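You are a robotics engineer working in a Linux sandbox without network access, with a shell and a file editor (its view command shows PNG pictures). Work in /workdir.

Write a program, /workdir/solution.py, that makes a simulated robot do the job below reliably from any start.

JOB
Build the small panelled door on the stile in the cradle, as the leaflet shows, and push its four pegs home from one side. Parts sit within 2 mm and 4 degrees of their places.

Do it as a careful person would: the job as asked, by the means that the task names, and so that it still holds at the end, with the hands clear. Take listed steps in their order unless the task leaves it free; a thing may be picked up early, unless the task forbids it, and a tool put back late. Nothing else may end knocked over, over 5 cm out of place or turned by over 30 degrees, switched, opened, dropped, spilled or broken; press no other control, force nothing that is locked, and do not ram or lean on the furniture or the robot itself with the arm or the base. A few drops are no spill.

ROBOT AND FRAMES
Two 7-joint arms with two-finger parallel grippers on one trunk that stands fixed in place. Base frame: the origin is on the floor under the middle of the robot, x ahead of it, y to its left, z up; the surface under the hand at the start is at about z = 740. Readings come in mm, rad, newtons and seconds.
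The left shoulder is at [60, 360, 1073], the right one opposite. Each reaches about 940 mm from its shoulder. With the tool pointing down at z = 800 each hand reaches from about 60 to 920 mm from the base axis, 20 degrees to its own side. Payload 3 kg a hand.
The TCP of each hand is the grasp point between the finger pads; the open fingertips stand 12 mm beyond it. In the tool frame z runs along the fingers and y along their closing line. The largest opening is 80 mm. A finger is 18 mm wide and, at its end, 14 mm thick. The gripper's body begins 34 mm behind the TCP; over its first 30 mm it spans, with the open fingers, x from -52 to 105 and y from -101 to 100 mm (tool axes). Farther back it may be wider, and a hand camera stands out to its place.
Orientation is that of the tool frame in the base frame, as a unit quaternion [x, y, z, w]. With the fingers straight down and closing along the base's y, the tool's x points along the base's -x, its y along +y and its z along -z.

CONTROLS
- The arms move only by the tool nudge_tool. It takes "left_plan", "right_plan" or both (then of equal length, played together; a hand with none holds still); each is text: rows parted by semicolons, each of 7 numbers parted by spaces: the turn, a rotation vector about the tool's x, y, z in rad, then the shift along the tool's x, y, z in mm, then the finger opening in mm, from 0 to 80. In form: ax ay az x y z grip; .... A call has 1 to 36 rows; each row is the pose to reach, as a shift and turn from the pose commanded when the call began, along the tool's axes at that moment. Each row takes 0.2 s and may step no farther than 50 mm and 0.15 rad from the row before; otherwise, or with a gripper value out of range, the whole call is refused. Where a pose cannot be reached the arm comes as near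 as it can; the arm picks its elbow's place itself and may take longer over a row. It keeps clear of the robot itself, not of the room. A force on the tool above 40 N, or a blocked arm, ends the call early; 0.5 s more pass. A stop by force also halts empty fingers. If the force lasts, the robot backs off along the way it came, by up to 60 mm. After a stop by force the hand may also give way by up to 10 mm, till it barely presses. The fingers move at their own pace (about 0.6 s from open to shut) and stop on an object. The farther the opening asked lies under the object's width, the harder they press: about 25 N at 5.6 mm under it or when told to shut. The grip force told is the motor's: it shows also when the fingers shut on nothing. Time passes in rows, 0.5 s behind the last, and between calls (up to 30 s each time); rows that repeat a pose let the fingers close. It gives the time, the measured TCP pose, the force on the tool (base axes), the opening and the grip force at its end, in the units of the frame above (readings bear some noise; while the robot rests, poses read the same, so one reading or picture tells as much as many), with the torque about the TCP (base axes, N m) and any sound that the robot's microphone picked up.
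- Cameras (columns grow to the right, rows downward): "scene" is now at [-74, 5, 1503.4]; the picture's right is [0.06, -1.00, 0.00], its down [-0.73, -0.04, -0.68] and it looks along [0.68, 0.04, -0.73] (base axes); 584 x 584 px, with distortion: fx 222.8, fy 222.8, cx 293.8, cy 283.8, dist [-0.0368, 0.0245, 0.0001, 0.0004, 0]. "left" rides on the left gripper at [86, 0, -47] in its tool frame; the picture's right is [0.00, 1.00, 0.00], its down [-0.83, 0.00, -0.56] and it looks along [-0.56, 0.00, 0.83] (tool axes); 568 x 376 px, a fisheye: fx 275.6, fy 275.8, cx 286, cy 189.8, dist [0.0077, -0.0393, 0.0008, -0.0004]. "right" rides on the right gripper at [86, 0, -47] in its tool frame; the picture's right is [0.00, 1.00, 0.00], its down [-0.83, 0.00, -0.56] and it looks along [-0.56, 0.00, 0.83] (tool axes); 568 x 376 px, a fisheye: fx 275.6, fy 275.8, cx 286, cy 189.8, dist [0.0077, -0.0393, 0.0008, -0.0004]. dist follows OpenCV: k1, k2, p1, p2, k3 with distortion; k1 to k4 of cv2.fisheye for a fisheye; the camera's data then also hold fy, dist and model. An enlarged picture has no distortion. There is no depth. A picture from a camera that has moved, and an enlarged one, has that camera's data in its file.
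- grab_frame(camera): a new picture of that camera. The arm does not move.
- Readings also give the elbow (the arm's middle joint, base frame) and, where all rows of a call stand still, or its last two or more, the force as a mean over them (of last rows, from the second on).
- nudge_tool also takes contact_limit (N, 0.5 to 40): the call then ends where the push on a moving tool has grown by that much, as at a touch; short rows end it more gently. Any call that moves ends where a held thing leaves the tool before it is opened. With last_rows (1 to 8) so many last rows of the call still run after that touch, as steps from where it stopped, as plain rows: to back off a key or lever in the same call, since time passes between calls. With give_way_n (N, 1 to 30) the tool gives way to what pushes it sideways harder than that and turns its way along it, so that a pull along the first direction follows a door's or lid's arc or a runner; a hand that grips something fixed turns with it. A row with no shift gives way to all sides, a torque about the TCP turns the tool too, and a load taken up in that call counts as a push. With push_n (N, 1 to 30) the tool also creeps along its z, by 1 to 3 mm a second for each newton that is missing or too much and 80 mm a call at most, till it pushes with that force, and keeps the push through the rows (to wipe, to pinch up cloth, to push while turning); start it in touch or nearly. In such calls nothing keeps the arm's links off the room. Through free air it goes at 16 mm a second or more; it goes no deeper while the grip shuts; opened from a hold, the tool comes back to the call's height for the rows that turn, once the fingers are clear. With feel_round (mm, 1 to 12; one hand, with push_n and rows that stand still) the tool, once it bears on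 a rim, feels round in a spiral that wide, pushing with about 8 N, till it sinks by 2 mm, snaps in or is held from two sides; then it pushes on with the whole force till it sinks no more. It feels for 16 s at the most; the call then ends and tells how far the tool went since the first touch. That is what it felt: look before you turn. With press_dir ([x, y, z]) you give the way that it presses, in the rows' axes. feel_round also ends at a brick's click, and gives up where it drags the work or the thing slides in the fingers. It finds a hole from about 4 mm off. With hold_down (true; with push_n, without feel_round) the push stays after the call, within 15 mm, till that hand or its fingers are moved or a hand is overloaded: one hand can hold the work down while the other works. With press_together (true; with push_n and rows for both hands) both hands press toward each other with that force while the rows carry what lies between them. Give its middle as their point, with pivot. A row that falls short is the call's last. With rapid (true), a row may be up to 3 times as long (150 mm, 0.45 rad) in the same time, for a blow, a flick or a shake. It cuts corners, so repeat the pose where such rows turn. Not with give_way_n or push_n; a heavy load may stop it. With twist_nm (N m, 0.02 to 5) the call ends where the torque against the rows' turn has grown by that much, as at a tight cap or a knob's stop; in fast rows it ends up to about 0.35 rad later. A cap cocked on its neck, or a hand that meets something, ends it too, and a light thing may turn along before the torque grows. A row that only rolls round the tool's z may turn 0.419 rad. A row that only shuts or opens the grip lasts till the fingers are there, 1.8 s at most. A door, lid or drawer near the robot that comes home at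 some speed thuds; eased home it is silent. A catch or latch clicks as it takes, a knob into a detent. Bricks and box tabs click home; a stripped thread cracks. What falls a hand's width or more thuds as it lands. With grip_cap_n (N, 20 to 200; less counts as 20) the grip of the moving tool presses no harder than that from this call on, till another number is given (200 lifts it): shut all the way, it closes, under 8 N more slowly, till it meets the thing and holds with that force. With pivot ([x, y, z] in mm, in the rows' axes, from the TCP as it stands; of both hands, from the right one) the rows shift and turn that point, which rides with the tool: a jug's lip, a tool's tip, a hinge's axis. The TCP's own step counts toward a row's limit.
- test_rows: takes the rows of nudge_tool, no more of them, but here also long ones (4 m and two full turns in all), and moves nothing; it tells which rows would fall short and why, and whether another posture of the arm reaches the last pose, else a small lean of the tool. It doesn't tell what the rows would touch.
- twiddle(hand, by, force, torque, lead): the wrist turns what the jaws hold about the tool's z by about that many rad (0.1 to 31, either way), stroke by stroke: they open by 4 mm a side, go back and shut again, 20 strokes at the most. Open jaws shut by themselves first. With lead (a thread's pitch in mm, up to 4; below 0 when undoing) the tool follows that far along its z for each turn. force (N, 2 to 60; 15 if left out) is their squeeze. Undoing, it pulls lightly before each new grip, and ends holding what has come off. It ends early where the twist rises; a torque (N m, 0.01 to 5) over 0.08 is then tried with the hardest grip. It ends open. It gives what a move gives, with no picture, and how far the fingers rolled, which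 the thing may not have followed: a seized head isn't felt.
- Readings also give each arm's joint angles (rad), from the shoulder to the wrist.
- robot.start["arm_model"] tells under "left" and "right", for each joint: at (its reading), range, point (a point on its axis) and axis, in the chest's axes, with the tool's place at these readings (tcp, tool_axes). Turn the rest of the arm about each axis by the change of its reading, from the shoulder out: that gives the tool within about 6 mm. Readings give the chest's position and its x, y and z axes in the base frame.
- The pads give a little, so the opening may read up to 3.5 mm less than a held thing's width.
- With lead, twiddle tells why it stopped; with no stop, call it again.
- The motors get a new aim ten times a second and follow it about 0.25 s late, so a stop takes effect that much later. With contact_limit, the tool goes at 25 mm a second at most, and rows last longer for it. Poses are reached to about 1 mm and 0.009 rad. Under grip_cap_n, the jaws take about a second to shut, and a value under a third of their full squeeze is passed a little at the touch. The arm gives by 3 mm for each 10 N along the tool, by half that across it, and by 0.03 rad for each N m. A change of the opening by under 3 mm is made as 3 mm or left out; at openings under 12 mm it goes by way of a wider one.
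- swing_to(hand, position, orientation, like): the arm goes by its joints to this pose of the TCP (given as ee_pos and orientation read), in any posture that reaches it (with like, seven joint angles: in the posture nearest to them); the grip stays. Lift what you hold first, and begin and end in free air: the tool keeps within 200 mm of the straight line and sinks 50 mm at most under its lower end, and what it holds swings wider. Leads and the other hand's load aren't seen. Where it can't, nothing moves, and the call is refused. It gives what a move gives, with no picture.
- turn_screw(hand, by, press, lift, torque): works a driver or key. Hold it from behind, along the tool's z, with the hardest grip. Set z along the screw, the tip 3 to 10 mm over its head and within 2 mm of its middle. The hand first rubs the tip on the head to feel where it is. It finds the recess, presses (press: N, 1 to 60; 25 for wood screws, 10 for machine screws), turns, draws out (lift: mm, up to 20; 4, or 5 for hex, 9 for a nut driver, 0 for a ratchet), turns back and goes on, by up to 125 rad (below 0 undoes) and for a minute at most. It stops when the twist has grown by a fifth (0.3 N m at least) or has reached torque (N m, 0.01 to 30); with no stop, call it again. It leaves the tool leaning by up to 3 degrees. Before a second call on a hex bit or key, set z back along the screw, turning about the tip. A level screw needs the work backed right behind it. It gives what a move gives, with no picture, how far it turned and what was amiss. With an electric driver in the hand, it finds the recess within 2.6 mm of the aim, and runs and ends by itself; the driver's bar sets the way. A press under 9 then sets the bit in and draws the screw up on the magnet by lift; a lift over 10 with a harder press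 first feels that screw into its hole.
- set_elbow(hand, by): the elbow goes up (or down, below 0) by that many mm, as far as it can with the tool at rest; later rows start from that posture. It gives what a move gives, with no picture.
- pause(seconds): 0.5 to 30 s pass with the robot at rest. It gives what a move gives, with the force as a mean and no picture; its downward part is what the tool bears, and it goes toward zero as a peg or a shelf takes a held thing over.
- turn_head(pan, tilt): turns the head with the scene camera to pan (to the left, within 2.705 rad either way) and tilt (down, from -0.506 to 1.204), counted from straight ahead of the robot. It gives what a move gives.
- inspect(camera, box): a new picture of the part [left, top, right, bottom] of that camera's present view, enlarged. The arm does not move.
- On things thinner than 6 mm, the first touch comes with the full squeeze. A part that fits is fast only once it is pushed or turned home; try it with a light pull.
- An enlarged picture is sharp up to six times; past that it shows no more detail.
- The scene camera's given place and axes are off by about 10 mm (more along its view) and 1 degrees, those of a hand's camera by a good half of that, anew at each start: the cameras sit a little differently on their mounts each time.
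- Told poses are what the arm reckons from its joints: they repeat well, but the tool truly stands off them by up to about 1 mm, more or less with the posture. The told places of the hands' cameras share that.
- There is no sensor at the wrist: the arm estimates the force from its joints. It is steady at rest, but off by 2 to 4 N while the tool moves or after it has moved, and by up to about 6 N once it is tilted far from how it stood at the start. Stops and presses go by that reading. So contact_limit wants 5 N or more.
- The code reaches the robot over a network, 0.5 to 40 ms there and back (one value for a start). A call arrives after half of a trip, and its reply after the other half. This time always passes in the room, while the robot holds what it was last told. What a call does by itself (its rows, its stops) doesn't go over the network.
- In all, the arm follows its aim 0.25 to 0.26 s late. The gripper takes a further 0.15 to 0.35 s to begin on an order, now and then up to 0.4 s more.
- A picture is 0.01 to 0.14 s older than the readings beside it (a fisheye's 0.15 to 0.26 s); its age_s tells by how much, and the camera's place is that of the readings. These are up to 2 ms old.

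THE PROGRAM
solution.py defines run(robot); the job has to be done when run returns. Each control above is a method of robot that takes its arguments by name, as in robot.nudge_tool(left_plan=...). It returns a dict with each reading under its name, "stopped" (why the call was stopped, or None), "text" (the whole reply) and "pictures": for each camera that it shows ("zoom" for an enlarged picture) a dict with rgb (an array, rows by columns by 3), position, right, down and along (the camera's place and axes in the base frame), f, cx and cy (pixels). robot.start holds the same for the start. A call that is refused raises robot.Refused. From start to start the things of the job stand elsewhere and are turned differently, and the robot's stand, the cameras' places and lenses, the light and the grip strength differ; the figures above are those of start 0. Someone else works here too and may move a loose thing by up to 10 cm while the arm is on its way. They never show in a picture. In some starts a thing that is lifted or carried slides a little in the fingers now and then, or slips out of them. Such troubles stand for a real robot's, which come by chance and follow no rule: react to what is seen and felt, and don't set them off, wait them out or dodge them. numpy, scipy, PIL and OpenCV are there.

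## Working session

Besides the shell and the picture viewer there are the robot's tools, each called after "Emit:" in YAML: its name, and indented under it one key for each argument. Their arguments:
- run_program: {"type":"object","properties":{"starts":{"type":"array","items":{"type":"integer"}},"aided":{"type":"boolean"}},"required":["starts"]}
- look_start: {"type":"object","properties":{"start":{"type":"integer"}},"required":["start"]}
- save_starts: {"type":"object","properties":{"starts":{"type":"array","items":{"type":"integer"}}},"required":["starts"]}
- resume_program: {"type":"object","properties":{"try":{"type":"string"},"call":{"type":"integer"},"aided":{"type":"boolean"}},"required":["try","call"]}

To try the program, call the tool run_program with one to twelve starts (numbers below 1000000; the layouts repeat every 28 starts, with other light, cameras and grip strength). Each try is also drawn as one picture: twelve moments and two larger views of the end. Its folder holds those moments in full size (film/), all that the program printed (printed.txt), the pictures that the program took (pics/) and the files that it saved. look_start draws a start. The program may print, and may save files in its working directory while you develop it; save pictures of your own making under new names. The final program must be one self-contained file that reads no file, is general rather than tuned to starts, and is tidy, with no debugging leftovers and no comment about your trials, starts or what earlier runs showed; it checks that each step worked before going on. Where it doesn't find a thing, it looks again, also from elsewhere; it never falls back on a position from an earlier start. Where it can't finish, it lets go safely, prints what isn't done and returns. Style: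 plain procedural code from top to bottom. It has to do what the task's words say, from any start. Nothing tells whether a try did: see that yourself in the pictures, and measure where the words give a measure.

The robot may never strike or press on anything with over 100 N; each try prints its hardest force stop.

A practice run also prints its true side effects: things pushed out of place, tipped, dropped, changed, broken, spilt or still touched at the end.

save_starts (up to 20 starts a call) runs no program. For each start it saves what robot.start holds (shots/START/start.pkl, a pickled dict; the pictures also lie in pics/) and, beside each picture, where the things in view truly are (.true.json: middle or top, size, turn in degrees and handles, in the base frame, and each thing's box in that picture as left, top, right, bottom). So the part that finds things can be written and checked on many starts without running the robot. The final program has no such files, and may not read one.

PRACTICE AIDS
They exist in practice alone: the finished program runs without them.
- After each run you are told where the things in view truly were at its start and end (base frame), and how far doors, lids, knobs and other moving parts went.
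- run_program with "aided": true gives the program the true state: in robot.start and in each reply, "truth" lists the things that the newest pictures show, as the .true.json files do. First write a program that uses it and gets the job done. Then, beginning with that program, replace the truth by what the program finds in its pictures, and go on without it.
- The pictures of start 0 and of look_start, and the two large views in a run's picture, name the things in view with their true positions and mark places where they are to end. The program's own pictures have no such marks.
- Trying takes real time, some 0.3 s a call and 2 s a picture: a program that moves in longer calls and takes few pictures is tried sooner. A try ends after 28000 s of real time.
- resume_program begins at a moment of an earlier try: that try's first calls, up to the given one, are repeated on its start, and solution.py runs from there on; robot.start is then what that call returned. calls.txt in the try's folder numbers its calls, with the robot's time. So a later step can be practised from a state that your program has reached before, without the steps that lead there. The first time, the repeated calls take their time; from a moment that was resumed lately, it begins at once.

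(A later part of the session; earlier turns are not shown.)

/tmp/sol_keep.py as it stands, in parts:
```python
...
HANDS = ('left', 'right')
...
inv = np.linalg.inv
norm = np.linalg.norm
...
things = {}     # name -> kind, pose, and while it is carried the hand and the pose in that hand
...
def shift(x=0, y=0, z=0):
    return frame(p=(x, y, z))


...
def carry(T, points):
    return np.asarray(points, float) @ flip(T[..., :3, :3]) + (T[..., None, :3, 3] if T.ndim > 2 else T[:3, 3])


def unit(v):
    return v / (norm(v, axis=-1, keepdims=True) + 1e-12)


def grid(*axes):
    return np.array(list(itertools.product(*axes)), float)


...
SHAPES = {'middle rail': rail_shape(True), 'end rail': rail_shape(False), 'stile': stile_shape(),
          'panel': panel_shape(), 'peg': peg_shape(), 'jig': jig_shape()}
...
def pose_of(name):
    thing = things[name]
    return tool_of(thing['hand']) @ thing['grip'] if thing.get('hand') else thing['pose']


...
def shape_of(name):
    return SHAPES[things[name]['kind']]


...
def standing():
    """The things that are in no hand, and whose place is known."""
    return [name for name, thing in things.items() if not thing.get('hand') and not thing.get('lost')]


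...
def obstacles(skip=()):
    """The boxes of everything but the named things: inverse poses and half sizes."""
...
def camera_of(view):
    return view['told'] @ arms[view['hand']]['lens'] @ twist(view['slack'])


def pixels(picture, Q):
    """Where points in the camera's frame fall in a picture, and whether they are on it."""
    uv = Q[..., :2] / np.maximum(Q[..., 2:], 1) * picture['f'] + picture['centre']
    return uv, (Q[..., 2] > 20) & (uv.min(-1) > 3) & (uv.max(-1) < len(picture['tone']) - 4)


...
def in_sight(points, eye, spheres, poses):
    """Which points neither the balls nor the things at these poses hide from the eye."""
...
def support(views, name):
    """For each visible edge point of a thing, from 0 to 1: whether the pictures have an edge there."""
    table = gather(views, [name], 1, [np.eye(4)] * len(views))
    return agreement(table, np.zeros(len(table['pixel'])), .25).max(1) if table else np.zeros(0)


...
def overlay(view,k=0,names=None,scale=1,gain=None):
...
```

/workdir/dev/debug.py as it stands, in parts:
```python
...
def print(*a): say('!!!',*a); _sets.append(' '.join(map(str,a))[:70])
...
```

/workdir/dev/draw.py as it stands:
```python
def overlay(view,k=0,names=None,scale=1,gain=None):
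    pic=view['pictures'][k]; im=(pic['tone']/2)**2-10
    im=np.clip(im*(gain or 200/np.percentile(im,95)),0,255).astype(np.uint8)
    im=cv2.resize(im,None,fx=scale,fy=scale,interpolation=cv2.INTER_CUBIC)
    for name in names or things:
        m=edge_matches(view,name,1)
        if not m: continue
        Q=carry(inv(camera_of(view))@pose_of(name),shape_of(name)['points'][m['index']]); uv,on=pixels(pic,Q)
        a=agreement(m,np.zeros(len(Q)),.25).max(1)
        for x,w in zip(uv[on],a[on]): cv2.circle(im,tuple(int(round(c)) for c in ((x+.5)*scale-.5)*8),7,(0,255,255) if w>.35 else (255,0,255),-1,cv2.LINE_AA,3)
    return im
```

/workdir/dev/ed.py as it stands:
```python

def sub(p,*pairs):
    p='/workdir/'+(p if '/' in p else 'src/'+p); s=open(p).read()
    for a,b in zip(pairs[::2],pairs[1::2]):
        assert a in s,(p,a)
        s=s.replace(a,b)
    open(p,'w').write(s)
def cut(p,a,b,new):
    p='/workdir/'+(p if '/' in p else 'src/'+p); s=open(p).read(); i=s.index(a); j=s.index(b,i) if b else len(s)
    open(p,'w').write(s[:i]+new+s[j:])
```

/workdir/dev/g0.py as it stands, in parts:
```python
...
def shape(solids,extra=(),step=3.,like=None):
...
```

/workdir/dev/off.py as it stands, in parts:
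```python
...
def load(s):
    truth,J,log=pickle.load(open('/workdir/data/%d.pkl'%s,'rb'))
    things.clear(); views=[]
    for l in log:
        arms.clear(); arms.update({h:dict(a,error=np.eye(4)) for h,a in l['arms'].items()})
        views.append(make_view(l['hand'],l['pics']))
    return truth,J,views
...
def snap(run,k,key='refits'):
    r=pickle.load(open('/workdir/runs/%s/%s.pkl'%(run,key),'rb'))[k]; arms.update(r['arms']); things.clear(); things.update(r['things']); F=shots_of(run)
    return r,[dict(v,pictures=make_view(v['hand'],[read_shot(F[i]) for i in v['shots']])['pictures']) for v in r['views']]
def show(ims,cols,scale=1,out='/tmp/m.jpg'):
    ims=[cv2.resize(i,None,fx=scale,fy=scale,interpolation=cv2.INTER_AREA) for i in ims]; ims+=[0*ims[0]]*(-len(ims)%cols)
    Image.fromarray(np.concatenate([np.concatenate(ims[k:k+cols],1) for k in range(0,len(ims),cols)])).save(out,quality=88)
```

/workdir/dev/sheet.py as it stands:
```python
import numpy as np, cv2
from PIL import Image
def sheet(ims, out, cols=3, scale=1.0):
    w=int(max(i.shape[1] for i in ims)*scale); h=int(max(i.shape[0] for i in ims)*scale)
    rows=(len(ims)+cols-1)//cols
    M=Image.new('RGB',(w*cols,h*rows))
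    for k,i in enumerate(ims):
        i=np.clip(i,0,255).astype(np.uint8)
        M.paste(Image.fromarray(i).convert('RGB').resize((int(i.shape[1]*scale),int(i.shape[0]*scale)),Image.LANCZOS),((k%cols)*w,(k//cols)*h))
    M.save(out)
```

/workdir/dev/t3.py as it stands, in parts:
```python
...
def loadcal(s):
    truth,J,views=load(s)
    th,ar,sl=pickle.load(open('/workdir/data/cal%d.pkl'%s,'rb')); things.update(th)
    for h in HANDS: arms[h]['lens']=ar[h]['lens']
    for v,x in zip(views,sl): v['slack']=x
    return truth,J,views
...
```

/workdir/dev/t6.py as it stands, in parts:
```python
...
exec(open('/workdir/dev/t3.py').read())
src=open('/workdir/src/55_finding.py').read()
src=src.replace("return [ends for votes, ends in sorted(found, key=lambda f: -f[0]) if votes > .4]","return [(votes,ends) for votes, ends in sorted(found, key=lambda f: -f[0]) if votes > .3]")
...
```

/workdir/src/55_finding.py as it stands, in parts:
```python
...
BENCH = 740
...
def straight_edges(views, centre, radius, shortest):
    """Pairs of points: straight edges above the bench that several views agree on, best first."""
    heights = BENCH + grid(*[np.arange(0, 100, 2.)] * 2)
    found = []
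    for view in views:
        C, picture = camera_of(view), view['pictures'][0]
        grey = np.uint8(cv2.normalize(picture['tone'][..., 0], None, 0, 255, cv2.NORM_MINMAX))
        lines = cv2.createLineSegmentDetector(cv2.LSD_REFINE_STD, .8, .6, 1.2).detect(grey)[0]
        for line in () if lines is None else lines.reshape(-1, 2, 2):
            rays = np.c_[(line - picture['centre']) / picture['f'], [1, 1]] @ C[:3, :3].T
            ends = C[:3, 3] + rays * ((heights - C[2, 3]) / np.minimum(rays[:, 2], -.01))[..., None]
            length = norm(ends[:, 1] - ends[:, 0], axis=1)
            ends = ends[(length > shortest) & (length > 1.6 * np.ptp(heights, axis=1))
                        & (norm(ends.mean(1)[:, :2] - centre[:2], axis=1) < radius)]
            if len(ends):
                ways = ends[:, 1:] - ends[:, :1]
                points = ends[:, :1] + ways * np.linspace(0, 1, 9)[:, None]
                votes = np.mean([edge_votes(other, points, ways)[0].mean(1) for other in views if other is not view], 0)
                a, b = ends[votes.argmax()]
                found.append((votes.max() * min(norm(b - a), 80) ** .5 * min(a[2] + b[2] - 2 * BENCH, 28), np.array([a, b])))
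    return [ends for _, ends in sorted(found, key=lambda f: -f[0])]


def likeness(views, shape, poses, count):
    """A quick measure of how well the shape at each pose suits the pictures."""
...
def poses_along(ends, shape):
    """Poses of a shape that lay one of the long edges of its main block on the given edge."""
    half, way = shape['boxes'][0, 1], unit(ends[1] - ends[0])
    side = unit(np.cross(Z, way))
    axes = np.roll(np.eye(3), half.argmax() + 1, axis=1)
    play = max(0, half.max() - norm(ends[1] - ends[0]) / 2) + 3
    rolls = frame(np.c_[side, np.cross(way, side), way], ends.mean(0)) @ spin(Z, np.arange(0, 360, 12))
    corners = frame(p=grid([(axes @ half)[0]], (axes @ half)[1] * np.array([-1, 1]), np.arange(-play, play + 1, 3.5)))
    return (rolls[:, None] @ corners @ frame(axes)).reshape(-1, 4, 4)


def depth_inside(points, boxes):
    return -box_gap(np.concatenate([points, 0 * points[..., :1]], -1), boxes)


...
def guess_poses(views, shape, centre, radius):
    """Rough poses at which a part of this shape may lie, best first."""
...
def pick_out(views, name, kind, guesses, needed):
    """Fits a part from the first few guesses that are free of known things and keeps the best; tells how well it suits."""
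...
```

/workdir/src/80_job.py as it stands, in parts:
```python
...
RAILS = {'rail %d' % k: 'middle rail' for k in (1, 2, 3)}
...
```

```bash
cd /workdir && cat > /tmp/a.py <<'EOF'
import json,glob
from PIL import Image
import numpy as np
ims=[]
for s in range(17,28):
    seen={}
    for f in glob.glob('shots/%d/pics/*.true.json'%s):
        d=json.load(open(f))
        L=d if isinstance(d,list) else d.get('things',d)
        for t in L:
            if s==17 and not seen: print(t)
            c=t.get('middle') or t.get('centre')
            seen[tuple(c)]=t
    print(s,[(t['name'][:3],[round(x) for x in c],t.get('turned',t.get('turn'))) for c,t in seen.items() if 'rail' in t['name'] or ('stile' in t['name'] and c[2]>790)])
    ims.append(Image.open('shots/%d/pics/000_left.png'%s).convert('RGB'))
M=Image.new('RGB',(568*3,376*4))
for k,i in enumerate(ims): M.paste(i,(568*(k%3),376*(k//3)))
M.save('/tmp/m.jpg')
EOF
python3 /tmp/a.py
```

```text
{'name': 'end rail', 'centre': [839.0, 61.0, 772.0], 'size': [40.0, 22.0, 162.0], 'yaw': -2.0, 'tilt': 90, 'foot_top_z': [752.0, 792.0], 'box': [263, 270, 288, 291]}
17 [('end', [839, 61, 772], None), ('end', [779, 277, 763], None), ('mid', [820, 196, 763], None), ('gro', [790, -120, 796], None)]
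18 [('end', [817, 244, 763], None), ('end', [704, 350, 792], None), ('mid', [836, 320, 763], None), ('gro', [790, -20, 796], None)]
19 [('end', [849, 274, 763], None), ('end', [744, 188, 795], None), ('mid', [811, 233, 779], None), ('gro', [790, -20, 796], None)]
20 [('end', [718, 365, 795], None), ('end', [839, 248, 763], None), ('mid', [824, 342, 763], None), ('gro', [790, -20, 796], None)]
21 [('end', [849, 235, 777], None), ('end', [730, 210, 836], None), ('mid', [819, 282, 763], None), ('gro', [790, -20, 796], None)]
22 [('end', [850, 261, 763], None), ('end', [785, 390, 763], None), ('mid', [753, 299, 833], None), ('gro', [790, -20, 796], None)]
23 [('end', [791, 157, 786], None), ('end', [658, 348, 763], None), ('mid', [810, 298, 763], None), ('gro', [790, -70, 796], None)]
24 [('end', [828, 265, 763], None), ('end', [730, 210, 836], None), ('mid', [863, 272, 780], None), ('gro', [790, -20, 796], None)]
25 [('end', [769, 203, 763], None), ('end', [847, 218, 763], None), ('mid', [773, 305, 783], None), ('gro', [790, -70, 796], None)]
26 [('end', [854, 402, 763], None), ('end', [713, 355, 795], None), ('mid', [856, 292, 763], None), ('gro', [790, -20, 796], None)]
27 [('end', [773, 323, 785], None), ('end', [837, 265, 763], None), ('mid', [794, 344, 763], None), ('gro', [790, -20, 796], None)]
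```

View /tmp/m.jpg

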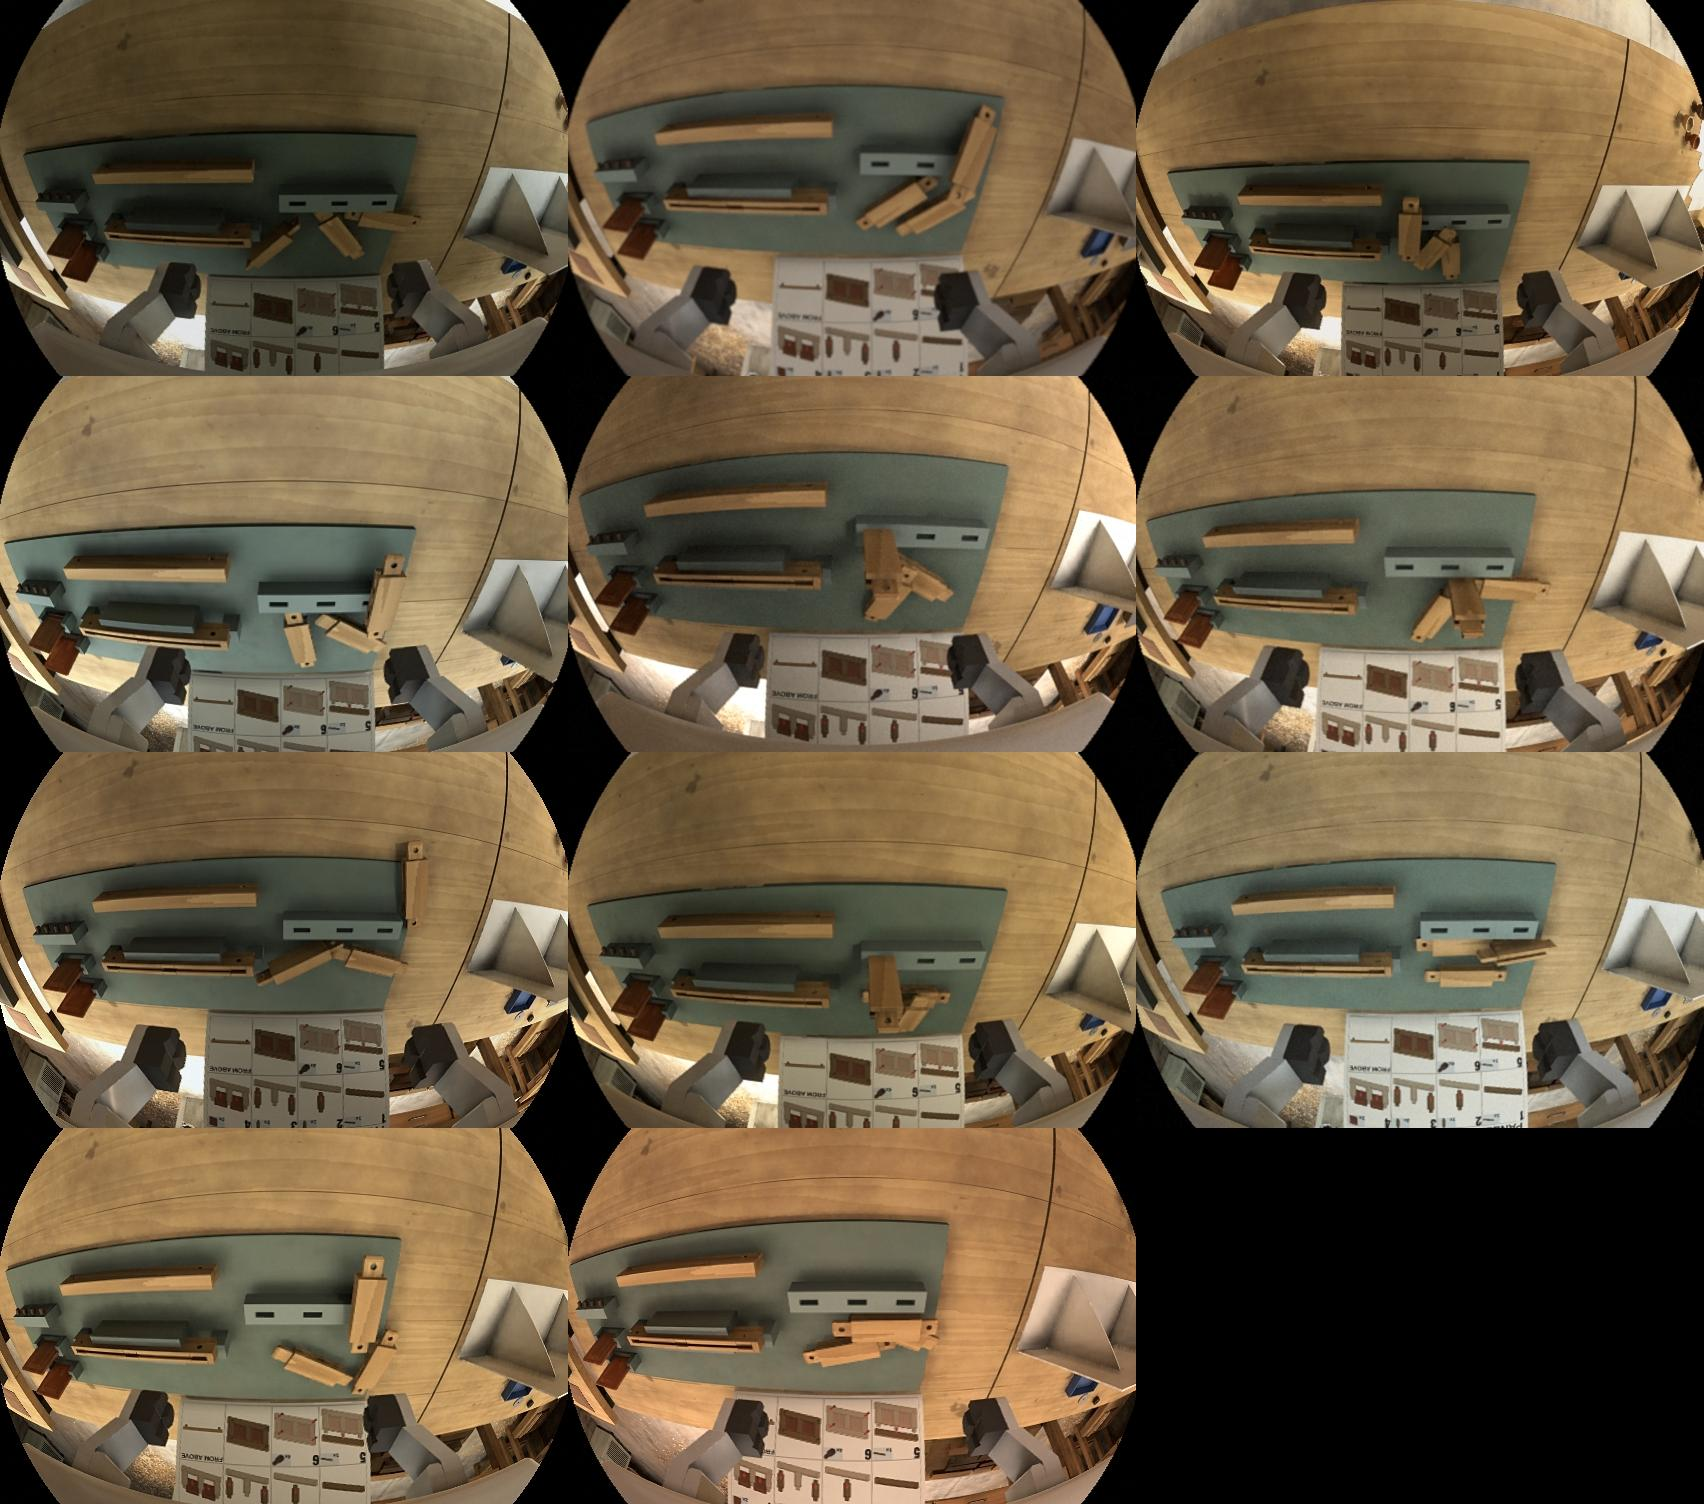

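```bash
cd /workdir && cat dev/t3.py | head -40; cat > /tmp/e3.py <<'EOF'
exec(open('/workdir/dev/ed.py').read())
sub('55_finding.py',
"""    heights = BENCH + grid(*[np.arange(0, 100, 2.)] * 2)
""","""    heights = BENCH + grid(*[np.r_[0:100:2., 100:180:3.]] * 2)
    rise, low = np.ptp(heights, axis=1), heights.max(1) < BENCH + 100
""",
"""            ends = ends[(length > shortest) & (length > 1.6 * np.ptp(heights, axis=1))
                        & (norm(ends.mean(1)[:, :2] - centre[:2], axis=1) < radius)]
""","""            ends = ends[(length > shortest) & (length < 10 * shortest) & (low | (length < 1.6 * rise))
                        & (norm(ends.mean(1)[:, :2] - centre[:2], axis=1) < radius)]
""",
"side = unit(np.cross(Z, way))","side = unit(np.cross((.01, .02, 1), way))")
EOF
cp -r src /tmp/src_before; python3 /tmp/e3.py; cat > /tmp/a.py <<'EOF'
exec(open('/workdir/dev/off.py').read())
def green_share(views,name):
    pts=carry(pose_of(name),grid((-6,6),(-12,0,12),np.arange(-45,46,10))); out=[]
    for view in views:
        C,picture=camera_of(view),view['pictures'][0]
        uv,on=pixels(picture,carry(inv(C),pts)); on[on]=in_sight(pts[on],C[:3,3],view['robot'],{n:pose_of(n) for n in things if n!=name})
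        r,g,_=picture['tone'][tuple(np.int32(uv[on]+.5).T[::-1])].T; out+=list((g-r)/(g+r))
    return np.array(out)
def evidence(views): return sum(support(views,name).sum() for name in standing())
for run,ks in (('036_start14',(0,7,9)),('036_start16',(0,4,11)),('034_start9',(3,5,8,9))):
  for k in ks:
    r,views=snap(run,k,'finds'); t=time.time()
    g=guess_poses(views,SHAPES['middle rail'],r['centre'],330); print(run,k,len(g),'%.0fs'%(time.time()-t))
    for n in RAILS:
        if n not in things:
            b=evidence(views); s=pick_out(views,n,'middle rail',g,.3)
            if n in things:
                gs=green_share(views,n)
                print('  ',n,'%.2f'%s,'gain %.2f'%((evidence(views)-b)/(len(support(views,n))+100)),'green',np.percentile(gs,[10,50,90]) if len(gs) else None,pose_of(n)[:3,3],pose_of(n)[:3,2])
EOF
python3 /tmp/a.py
```

```text
exec(open('/workdir/dev/off.py').read())
def loadcal(s):
    truth,J,views=load(s)
    th,ar,sl=pickle.load(open('/workdir/data/cal%d.pkl'%s,'rb')); things.update(th)
    for h in HANDS: arms[h]['lens']=ar[h]['lens']
    for v,x in zip(views,sl): v['slack']=x
    return truth,J,views
if __name__=='__main__':
  for s in range(14):
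    truth,J,views=loadcal(s); t=time.time()
    V=views[2:6]; c=carry(J,(0,340,0))
    E=straight_edges(V,c,330,26); t1=time.time()-t
    F=candidates(V,'middle rail',c,330)
    R=np.array([x['centre'] for x in truth if 'rail' in x['name']])
    print(s,len(E),sum(not is_explained(e,things) for e in E),'%.1f %.1f'%(t1,time.time()-t),' '.join('%.2f:%d(%.0f)'%(sc,norm(R-T[:3,3],axis=1).argmin(),norm(R-T[:3,3],axis=1).min()) for sc,T in F))
036_start14 0 53 24s
   rail 1 0.58 gain 0.58 green [-0.08 -0.06 -0.06] [814.74 296.58 780.6 ] [ 0.63  0.74 -0.24]
   rail 2 0.61 gain 0.61 green [-0.08 -0.07 -0.06] [779.31 281.31 763.77] [ 0.06 -1.    0.  ]
   rail 3 0.38 gain 0.34 green [-0.05 -0.03 -0.02] [965.47 279.4  758.46] [ 0.01 -1.   -0.01]
036_start14 7 45 23s
   rail 1 0.62 gain 0.59 green [-0.09 -0.08 -0.07] [730.31 209.45 836.76] [-0.  0.  1.]
   rail 2 0.60 gain 0.60 green [-0.08 -0.06 -0.06] [814.66 296.63 780.62] [ 0.63  0.74 -0.24]
   rail 3 0.45 gain 0.45 green [-0.05 -0.02 -0.01] [962.96 280.91 771.13] [ 0.05  1.   -0.05]
036_start14 9 56 24s
   rail 3 0.58 gain 0.52 green [-0.08 -0.08 -0.07] [730.21 209.41 836.35] [ 0. -0.  1.]
036_start16 0 47 21s
   rail 1 0.71 gain 0.70 green [-0.07 -0.06 -0.05] [782.91 427.01 763.68] [-0.1  -0.99 -0.  ]
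   rail 2 0.69 gain 0.69 green [-0.06 -0.05 -0.05] [852.54 244.82 763.6 ] [-0.2   0.98 -0.  ]
   rail 3 0.40 gain 0.38 green [-0.04 -0.01 -0.01] [960.03 180.43 773.79] [ 0.04 -1.   -0.03]
036_start16 4 61 17s
   rail 3 0.51 gain 0.51 green None [839.21  92.85 774.1 ] [ 0.05  1.   -0.04]
036_start16 11 59 18s
   rail 3 0.48 gain 0.48 green None [837.34   0.49 775.59] [ 0.16  0.98 -0.12]
034_start9 3 1 16s
034_start9 5 2 16s
034_start9 8 8 18s
   rail 3 0.30 gain 0.15 green [-0.07  0.    0.01] [572.68  21.61 841.09] [-0.4  -0.62  0.67]
034_start9 9 2 14s
```

```bash
cd /workdir && git -C /workdir status 2>/dev/null | head -1; diff /tmp/src_before/55_finding.py src/55_finding.py; cat > /tmp/a.py <<'EOF'
exec(open('/workdir/dev/off.py').read())
ims=[]
for run in ('036_start14','036_start16'):
    r,views=snap(run,0,'finds'); shape=SHAPES['middle rail']
    T=pose_of('jig')@shift(-60,230,96)
    print('clash share',(depth_inside(carry(T,.8*shape['skin'][::3])[...,None,:],obstacles())>1).mean(),'likeness',likeness(views,shape,T[None],500))
    E=straight_edges(views,r['centre'],330,.4*52)
    for i,e in enumerate(E):
        L=carry(inv(T),e)
        if abs(L[:,:2]).max()<26 and abs(L[:,2]).max()<90: print(i,len(E),L.ravel())
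    things['rail 1']=dict(kind='middle rail',pose=T); v=support(views,'rail 1'); print('score',v.sum()/(len(v)+100),len(v))
    ims+=[overlay(v,0) for v in views]
show(ims,4,.8)
EOF
python3 /tmp/a.py
```

```text
88c88,89
<     heights = BENCH + grid(*[np.arange(0, 100, 2.)] * 2)
---
>     heights = BENCH + grid(*[np.r_[0:100:2., 100:180:3.]] * 2)
>     rise, low = np.ptp(heights, axis=1), heights.max(1) < BENCH + 100
98c99
<             ends = ends[(length > shortest) & (length > 1.6 * np.ptp(heights, axis=1))
---
>             ends = ends[(length > shortest) & (length < 10 * shortest) & (low | (length < 1.6 * rise))
129c130
<     side = unit(np.cross(Z, way))
---
>     side = unit(np.cross((.01, .02, 1), way))
clash share 0.038461538461538464 likeness [0.44]
36 1677 [-11.58  19.31 -34.56 -10.54  19.11  48.44]
51 1677 [-11.59  19.57 -38.56 -11.19  19.56  27.44]
175 1677 [ 20.27   1.85 -24.58  19.94   1.12 -66.58]
182 1677 [-11.68  20.24  -4.56 -11.18  17.97  27.44]
209 1677 [ 16.35   9.14  27.42  16.77   7.55 -54.58]
215 1677 [ 17.09   8.56 -40.58  16.08   9.91  -4.58]
222 1677 [ 10.02  21.89  30.43   8.78  21.26 -18.57]
231 1677 [-15.57   6.92 -62.56 -21.65 -15.38 -38.57]
244 1677 [  7.96 -24.12 -26.58   9.2  -21.99  21.42]
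308 1677 [  2.31 -12.4  -82.58   4.29 -10.06  39.42]
341 1677 [-10.96 -19.91 -18.58 -12.3  -18.35  36.43]
347 1677 [ -9.91  19.99 -50.56 -17.34   5.7  -20.56]
354 1677 [ -7.93   6.67 -62.57  -9.19 -16.56 -54.57]
366 1677 [ 11.26  -8.4   33.42  12.24 -10.33  -6.58]
369 1677 [ 19.76   2.01   1.42  20.18   1.23 -24.58]
427 1677 [-18.27  -2.69 -36.57 -25.47  18.17  -8.56]
436 1677 [  8.31 -22.75 -46.58   7.22 -20.62 -72.58]
444 1677 [ -9.43  25.68  21.44  -9.15  24.72 -18.56]
456 1677 [-10.96  20.87  27.44 -10.91  18.1   51.44]
467 1677 [-15.27   7.99 -18.56 -16.12   6.83   3.44]
469 1677 [-10.11  20.06  48.44 -21.2   -5.06  78.43]
479 1677 [ 11.53  -8.52 -14.58  11.15  -8.86 -44.58]
512 1677 [-17.56 -10.91   9.43 -16.33 -12.11  42.43]
517 1677 [-22.73 -22.25 -30.57 -20.12  -8.94   3.43]
562 1677 [-4.01 12.21 54.43 -4.35 12.2  75.43]
564 1677 [-10.2   19.3   27.44 -11.8   18.15  48.44]
599 1677 [ -8.01  -4.8  -60.57 -11.57 -16.83 -42.57]
605 1677 [14.87 14.67 36.43 15.94  6.7  12.42]
620 1677 [-21.22  -7.59  12.43 -17.64  -9.68 -10.57]
639 1677 [  5.34   3.62 -36.57   5.27   4.6  -58.57]
641 1677 [  3.11 -19.19  27.42  11.84  -7.41   1.42]
662 1677 [  8.5  -19.57 -50.58   8.09 -23.76 -28.58]
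667 1677 [-4.64 12.66 54.43 -3.09 11.6  75.43]
673 1677 [10.66 19.32  9.43  8.39 24.12 30.43]
674 1677 [  9.56  20.04   1.43  10.22  20.66 -20.57]
698 1677 [ -6.84  -1.67 -74.57 -10.13  11.48 -58.57]
723 1677 [17.9  14.78 39.43 16.28 15.89 18.43]
730 1677 [ 2.76 -2.14 81.43 11.8   5.3  60.42]
736 1677 [ 15.56  -3.21  39.42   6.27 -19.67  60.42]
751 1677 [ 20.68   2.27 -38.58  14.31   7.05 -66.58]
828 1677 [-19.01   0.12 -40.57 -24.24  11.95 -18.56]
865 1677 [-22.94  -5.93  81.43  -6.48 -16.1   60.42]
876 1677 [ 11.61 -10.56  60.42  15.66  -4.25  39.42]
899 1677 [ 5.57 -0.48 27.43  9.25 -2.94  6.42]
946 1677 [-1.84 23.04 66.44  6.32 10.2  51.43]
947 1677 [  0.24   8.79 -54.57  -0.16   9.81 -32.57]
977 1677 [-23.14 -13.3  -70.57 -24.65   8.93 -72.56]
979 1677 [  2.46 -19.49  18.42   2.56 -22.17  -2.58]
995 1677 [-21.07 -21.81 -76.57 -25.66  -9.8  -58.57]
1010 1677 [ 24.78   8.22 -12.58  21.28   1.87 -34.58]
1026 1677 [ 13.35 -16.09  39.42   9.46 -20.72  60.42]
1041 1677 [ -4.66  -3.95 -60.57 -12.83   7.07 -36.57]
1042 1677 [25.71 -3.85 36.42 21.56 -5.38 15.42]
1095 1677 [  5.56 -17.66 -66.58   7.   -14.19 -88.58]
1106 1677 [  4.42 -12.99 -80.58  -2.77  -4.68 -60.57]
1187 1677 [  2.87 -22.05 -50.58  -1.47 -24.13 -28.58]
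1290 1677 [ 14.17 -23.75  12.41   7.81 -20.8   33.42]
1346 1677 [ -4.11  14.49  72.43 -11.46 -10.5   51.43]
1475 1677 [ -6.9    8.74  63.43 -12.93  -8.05  48.43]
score 0.567009971869129 1839
clash share 0.038461538461538464 likeness [0.53]
26 1524 [-11.81  18.94 -32.48 -10.82  20.19  48.52]
41 1524 [-11.09  19.61 -38.48 -10.69  19.31  54.52]
47 1524 [-10.43  18.44 -32.48 -11.64  20.38  54.52]
56 1524 [-10.4  -19.25  48.52 -10.69 -19.97 -28.48]
59 1524 [-11.45 -19.9  -38.48 -10.74 -20.48  51.52]
110 1524 [-11.03 -20.23  18.52 -11.54 -19.75 -80.48]
151 1524 [  9.26 -21.65 -44.47  11.09 -19.91  51.53]
167 1524 [-11.16 -19.97 -44.48 -11.43 -20.06  -0.48]
191 1524 [ 12.78  -0.02 -86.46  13.46   2.66  12.54]
223 1524 [ 11.44 -18.36  51.53  10.77 -21.99 -48.47]
241 1524 [ 11.75  19.45  51.54   8.13  21.21 -40.47]
242 1524 [ 15.92  11.4   48.54  18.65   5.7  -60.46]
248 1524 [  6.21 -16.29  42.53   7.04 -15.8  -68.47]
267 1524 [  4.2  -10.74 -88.47   3.02 -12.98 -40.47]
331 1524 [13.13 -9.67 27.54 12.79 -7.94 -6.46]
340 1524 [ 14.32   1.53 -26.46   8.98   3.63 -66.47]
348 1524 [ 13.27  -8.81 -10.46  12.57  -7.92 -38.46]
405 1524 [-10.61 -22.25  18.52 -10.94 -19.55  42.52]
413 1524 [-11.52  20.96 -44.48 -17.57 -13.09 -26.48]
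426 1524 [  3.3  -10.19 -88.47   3.87 -11.76 -50.47]
428 1524 [-2.93 14.12 54.53 -4.63 11.18 75.53]
452 1524 [ -5.06  14.45 -50.47  -2.9   13.33 -20.47]
466 1524 [-4.85  7.59  3.53 -4.07  5.88 27.53]
474 1524 [ -9.   -22.05 -48.48  -8.75 -24.27 -26.48]
475 1524 [  9.78 -20.36 -58.47   9.53 -19.78 -80.47]
479 1524 [-11.74 -21.51  27.52 -10.12 -18.79  51.52]
487 1524 [15.84 15.71 30.54 16.7  15.48  9.54]
497 1524 [-11.33  21.87 -50.48  -6.86  25.79 -22.47]
508 1524 [-21.78 -21.29 -38.48 -16.08 -12.26 -58.48]
529 1524 [-16.35   0.65 -80.48 -19.73 -15.22 -66.48]
541 1524 [-10.14  14.37 -54.48  -4.92  -1.8  -74.47]
561 1524 [-4.3  12.89 54.53 -2.19 11.12 81.53]
590 1524 [ -3.96   7.25  54.53 -11.23 -19.57  78.52]
633 1524 [ 9.42 -2.1  12.53  1.31 12.55 42.53]
638 1524 [-12.16   5.97 -44.48 -12.19 -16.49 -44.48]
648 1524 [ 10.04  25.3  -14.47   9.27  20.23   6.53]
657 1524 [-17.06 -15.2  -58.48 -20.72 -24.33 -38.48]
658 1524 [-14.61  -5.17  81.52  -3.71  12.41  57.53]
660 1524 [11.68 -3.51 60.53  3.86 13.3  78.53]
662 1524 [ -1.   -15.82  45.53 -11.02 -23.03  72.52]
671 1524 [-18.26  -9.98 -40.48 -13.63   9.33 -56.48]
691 1524 [-21.99 -22.66 -30.48 -19.24 -13.11  -4.48]
697 1524 [  3.53 -11.02  78.53  13.09   6.88  60.54]
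713 1524 [-24.28 -22.94 -40.48 -21.04 -25.48 -62.48]
737 1524 [-21.58  -8.09  78.52  -4.44 -17.72  57.53]
785 1524 [  3.36 -20.47  39.53   3.06 -20.23  60.53]
787 1524 [-16.47  14.43 -78.48 -20.87  -3.65 -66.48]
810 1524 [23.28 -7.41 21.54 13.7  -0.51 45.54]
817 1524 [-5.06 -9.23 48.53 -0.27  0.12 30.53]
828 1524 [14.71  7.89  3.54 14.35 -1.   24.54]
843 1524 [-4.68 -0.26 75.53  1.26  3.34 54.53]
847 1524 [-22.01 -19.84 -86.48 -25.8   -8.98 -64.48]
851 1524 [14.03 12.88 15.54 16.96 15.9  -6.46]
863 1524 [  9.25 -16.17 -88.47  -5.78  -1.7  -52.47]
908 1524 [ -8.31  -9.18 -58.47 -11.64 -22.   -38.48]
913 1524 [22.75  1.13 27.54 10.36 21.52 54.53]
919 1524 [ -2.95 -15.13  51.53  -3.37  -0.33  36.53]
927 1524 [ 13.15 -10.48  -4.46  12.14  -2.87  15.53]
945 1524 [ -0.18 -18.8   81.53   9.52  -3.75  66.53]
950 1524 [-11.5  -22.3  -54.48 -11.38  -9.   -72.48]
964 1524 [ 9.88  6.4  63.53  3.86 15.71 81.53]
971 1524 [  8.88 -14.03 -82.47   4.88 -14.66 -60.47]
992 1524 [-0.75  6.18 51.53 -6.44  1.   72.53]
996 1524 [-22.33   0.91 -78.48 -23.68  21.38 -70.48]
1029 1524 [18.45  5.62 15.54 14.52  9.98 36.54]
1072 1524 [ 2.26 10.6  42.53 11.53 -1.15 57.53]
score 0.5735537677802635 1837
```

View /tmp/m.jpg

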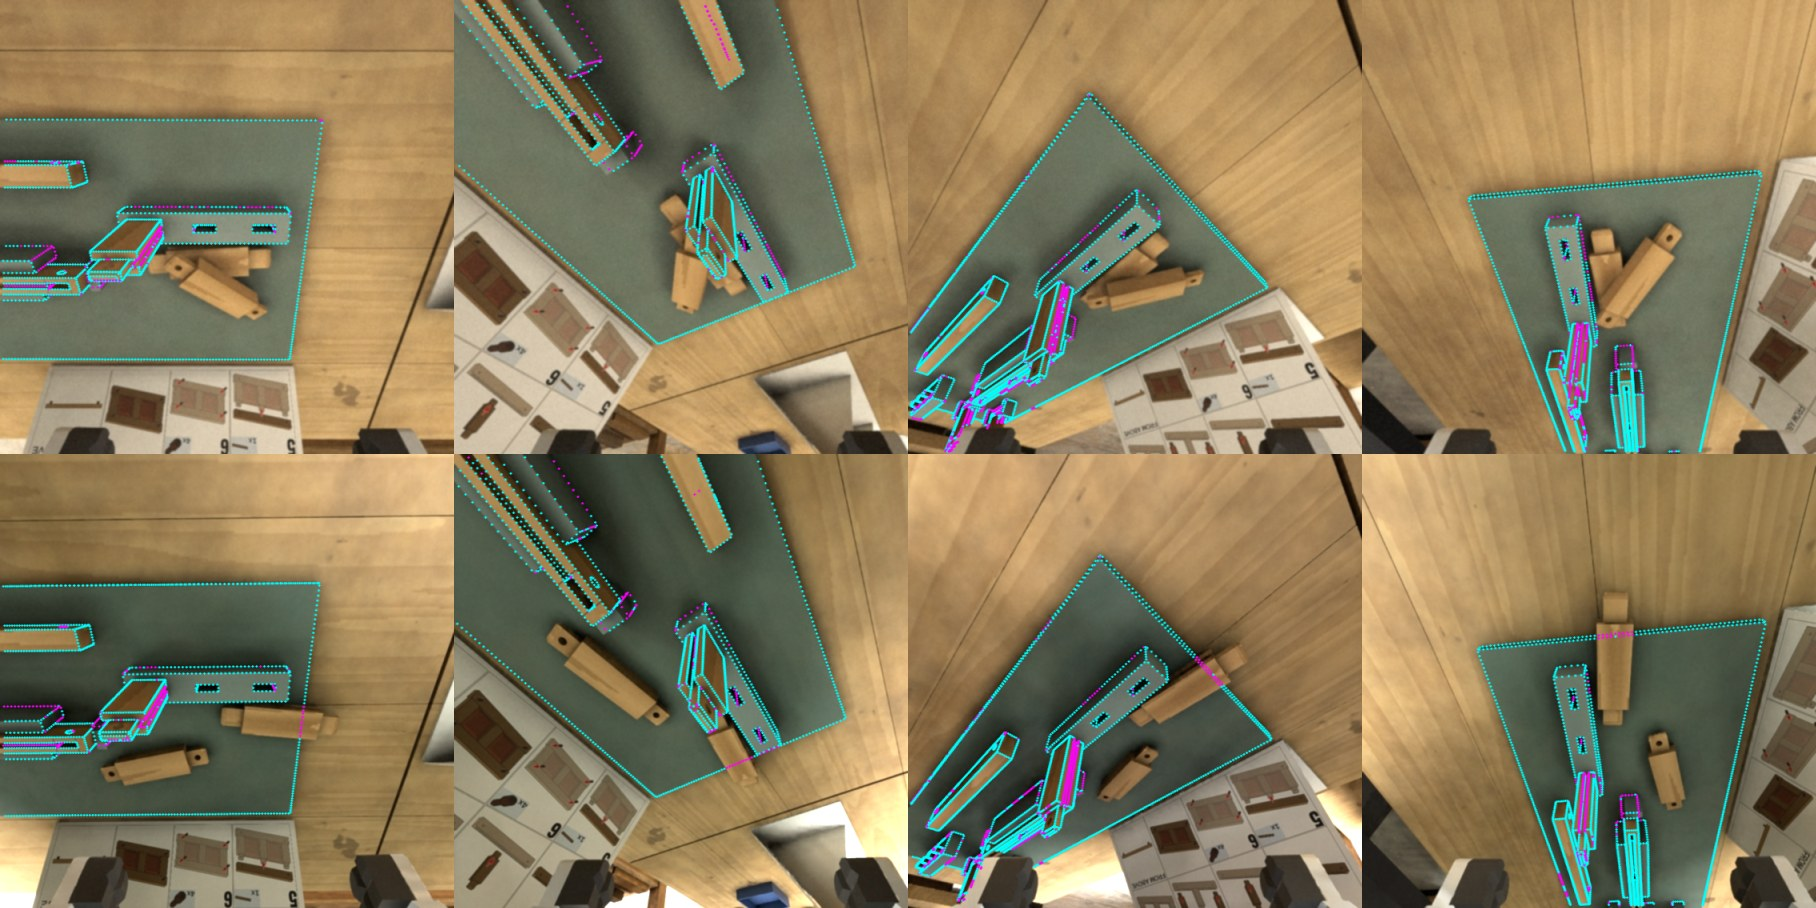

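```bash
cd /workdir; cat > /tmp/a.py <<'EOF'
exec(open('/workdir/dev/off.py').read())
for run in ('036_start14','036_start16'):
    r,views=snap(run,0,'finds'); shape=SHAPES['middle rail']
    T=pose_of('jig')@shift(-60,230,96)
    G=guess_poses(views,shape,r['centre'],330)
    L=likeness(views,shape,np.array(G),500)
    for k,(g,l) in enumerate(zip(G,L)):
        if k<22 or norm((g-T)[:3,3])<30: print(k,'%.2f'%l,np.round(g[:3,3]),g[:3,2],'<<<' if norm((g-T)[:3,3])<30 else '')
    E=straight_edges(views,r['centre'],330,.4*52); boxes=obstacles()
    print([(i,int(depth_inside(e[:,None],boxes).min()>-2.5)) for i,e in enumerate(E[:60])if abs(carry(inv(T),e)[:,:2]).max()<26])
EOF
python3 /tmp/a.py
```

```text
0 0.43 [814. 297. 782.] [ 0.62  0.75 -0.23] 
1 0.42 [815. 296. 781.] [ 0.63  0.74 -0.22] 
2 0.41 [814. 296. 782.] [ 0.63  0.73 -0.26] 
3 0.40 [815. 297. 781.] [ 0.61  0.76 -0.2 ] 
4 0.40 [814. 298. 780.] [-0.63 -0.75  0.22] 
5 0.40 [813. 296. 780.] [-0.62 -0.76  0.2 ] 
6 0.39 [815. 295. 779.] [-0.62 -0.74  0.27] 
7 0.38 [779. 283. 766.] [ 0.06 -1.   -0.03] 
8 0.38 [779. 283. 764.] [ 0.06 -1.    0.03] 
9 0.37 [812. 296. 780.] [-0.64 -0.72  0.28] 
10 0.32 [813. 295. 781.] [-0.65 -0.69  0.33] 
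11 0.32 [775.  39. 822.] [ 0.05 -0.99 -0.1 ] 
12 0.32 [964. 278. 790.] [-0.09 -0.99  0.09] 
13 0.31 [961. 282. 763.] [ 0.07 -1.   -0.07] 
14 0.31 [968. 160. 786.] [-0.1  -0.99  0.13] 
15 0.31 [950. 251. 766.] [ 0.01 -1.    0.  ] 
16 0.31 [950. 257. 787.] [-0.01 -1.    0.02] 
17 0.29 [769.  96. 810.] [ 0.01  1.   -0.06] 
18 0.28 [956. 316. 803.] [-0.07 -0.99  0.09] 
19 0.28 [775.  56. 823.] [ 0.05 -0.99 -0.15] 
20 0.28 [968. 334. 786.] [-0.01 -1.    0.  ] 
21 0.28 [732. 210. 833.] [ 0.01 -0.    1.  ] <<<
[(36, 0), (51, 0)]
0 0.54 [784. 426. 761.] [0.11 0.99 0.  ] 
1 0.54 [784. 428. 765.] [-0.1 -1.   0. ] 
2 0.53 [784. 426. 761.] [ 0.11  0.99 -0.04] 
3 0.52 [784. 425. 761.] [0.09 0.99 0.04] 
4 0.50 [783. 425. 764.] [-0.11 -0.99  0.06] 
5 0.50 [852. 246. 764.] [ 0.21 -0.98 -0.02] 
6 0.50 [783. 425. 766.] [-0.09 -1.   -0.03] 
7 0.48 [854. 245. 761.] [-0.23  0.97  0.04] 
8 0.47 [851. 245. 765.] [-0.17  0.98 -0.04] 
9 0.47 [853. 246. 766.] [ 0.2  -0.98 -0.02] 
10 0.46 [853. 248. 762.] [-0.2   0.98 -0.02] 
11 0.45 [852. 244. 765.] [ 0.18 -0.98  0.07] 
12 0.40 [953. 202. 774.] [-0.05 -1.    0.07] 
13 0.37 [964. 216. 794.] [ 0.05 -1.   -0.07] 
14 0.36 [972. 150. 760.] [ 0.01 -1.    0.  ] 
15 0.36 [951. 308. 776.] [ 0.05 -1.   -0.05] 
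16 0.35 [780. 114. 827.] [-0.02  1.    0.05] 
17 0.35 [949. 176. 778.] [-0.04 -1.    0.05] 
18 0.35 [775.  77. 822.] [ 0.03 -1.   -0.08] 
19 0.34 [774. 101. 823.] [-0.06 -0.99  0.13] 
20 0.34 [951. 340. 765.] [ 0.06 -1.   -0.05] 
21 0.34 [952. 290. 764.] [ 0.07 -1.   -0.05] 
22 0.33 [732. 259. 835.] [-0.   -0.01 -1.  ] <<<
23 0.32 [727. 258. 837.] [0.01 0.02 1.  ] <<<
[(26, 0), (41, 0), (47, 0), (56, 0), (59, 0)]
```

```bash
cd /workdir && cat > /tmp/a.py <<'EOF'
__name__='x'; exec(open('/workdir/dev/t3.py').read())
def warm(views,pts,name):
    out=[]
    for view in views:
        C,picture=camera_of(view),view['pictures'][0]
        uv,on=pixels(picture,carry(inv(C),pts)); on[on]=in_sight(pts[on],C[:3,3],view['robot'],{n:pose_of(n) for n in things if n!=name})
        r,g,b=picture['tone'][tuple(np.int32(uv[on]+.5).T[::-1])].T; out+=list((r-b)/(r+b))
    return np.array(out)
def pc(x,q): return ' '.join('%5.2f'%v for v in np.percentile(x,q)) if len(x) else '   --  '
for s in range(14):
    truth,J,views=loadcal(s)
    for h in HANDS:
        V=[v for v in views if v['hand']==h]
        o=[pc(warm(V,carry(J,grid((-160,150,-140),np.arange(-420,100,20),[12.5])),''),[50,95]),pc(warm(V,carry(J,grid([215,230],np.arange(30,440,5),[40,60])),''),[25,50])]
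        for n in ('stile','top stile','near panel','peg 1'):
            m,hf=shape_of(n)['boxes'][0]
            o.append(pc(warm(V,carry(pose_of(n),m+hf*grid(*[np.linspace(-.7,.7,4)]*3)),n),[10,50]))
        print(s,h[0],' | '.join(o))
EOF
python3 /tmp/a.py
```

```text
0 l  0.02  0.03 |  0.05  0.10 |  0.13  0.15 |  0.14  0.15 |  0.22  0.25 |  0.11  0.13
0 r  0.04  0.05 |  0.06  0.11 |  0.14  0.19 |  0.15  0.17 |  0.24  0.26 |  0.13  0.16
1 l  0.05  0.06 |  0.07  0.12 |  0.16  0.19 |  0.17  0.18 |  0.24  0.27 |  0.12  0.16
1 r  0.07  0.08 |  0.08  0.13 |  0.18  0.21 |  0.19  0.20 |  0.27  0.29 |  0.15  0.18
2 l  0.03  0.04 |  0.06  0.10 |  0.14  0.16 |  0.15  0.16 |  0.21  0.25 |  0.10  0.14
2 r  0.04  0.05 |  0.06  0.11 |  0.15  0.18 |  0.16  0.17 |  0.24  0.26 |  0.12  0.16
3 l  0.02  0.03 |  0.05  0.09 |  0.13  0.15 |  0.14  0.15 |  0.20  0.24 |  0.06  0.11
3 r  0.01  0.03 |  0.03  0.08 |  0.13  0.16 |  0.14  0.15 |  0.22  0.24 |  0.09  0.12
4 l  0.02  0.04 |  0.05  0.08 |  0.13  0.15 |  0.14  0.15 |  0.20  0.25 |  0.10  0.12
4 r  0.05  0.06 |  0.07  0.10 |  0.15  0.19 |  0.17  0.18 |  0.24  0.27 |  0.13  0.17
5 l  0.01  0.03 |  0.06  0.10 |  0.13  0.15 |  0.14  0.15 |  0.23  0.25 |  0.09  0.13
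5 r -0.00  0.03 |  0.04  0.09 |  0.12  0.17 |  0.13  0.14 |  0.20  0.24 |  0.09  0.12
6 l  0.01  0.02 |  0.04  0.07 |  0.13  0.15 |  0.15  0.16 |  0.21  0.25 |  0.09  0.11
6 r  0.04  0.04 |  0.05  0.09 |  0.16  0.18 |  0.17  0.18 |  0.25  0.28 |  0.12  0.15
7 l  0.04  0.06 |  0.08  0.12 |  0.16  0.18 |  0.17  0.18 |  0.25  0.27 |  0.11  0.14
7 r  0.04  0.05 |  0.06  0.11 |  0.15  0.19 |  0.17  0.18 |  0.25  0.27 |  0.13  0.16
8 l  0.02  0.03 |  0.05  0.09 |  0.14  0.16 |  0.15  0.16 |  0.04  0.24 |  0.10  0.13
8 r  0.03  0.04 |  0.05  0.09 |  0.15  0.17 |  0.15  0.16 |  0.24  0.26 |  0.12  0.14
9 l  0.03  0.04 |  0.06  0.10 |  0.14  0.16 |  0.15  0.16 |  0.21  0.25 |  0.10  0.12
9 r  0.03  0.04 |  0.05  0.10 |  0.14  0.18 |  0.15  0.16 |  0.24  0.26 |  0.11  0.14
10 l  0.02  0.05 |  0.07  0.11 |  0.14  0.17 |  0.17  0.18 |  0.19  0.25 |  0.10  0.14
10 r  0.02  0.06 |  0.06  0.11 |  0.15  0.20 |  0.17  0.18 |  0.22  0.26 |  0.11  0.15
11 l  0.04  0.05 |  0.07  0.11 |  0.15  0.16 |  0.15  0.17 |  0.23  0.27 |  0.11  0.13
11 r  0.03  0.04 |  0.05  0.10 |  0.13  0.17 |  0.13  0.16 |  0.23  0.25 |  0.11  0.15
12 l  0.01  0.03 |  0.04  0.09 |  0.14  0.16 |  0.14  0.16 |  0.21  0.24 |  0.09  0.12
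12 r  0.04  0.05 |  0.06  0.11 |  0.16  0.18 |  0.16  0.17 |  0.25  0.26 |  0.12  0.15
13 l  0.02  0.04 |  0.06  0.10 |  0.14  0.16 |  0.14  0.16 |  0.21  0.25 |  0.10  0.13
13 r  0.03  0.05 |  0.05  0.10 |  0.14  0.17 |  0.15  0.16 |  0.23  0.26 |  0.11  0.15
```

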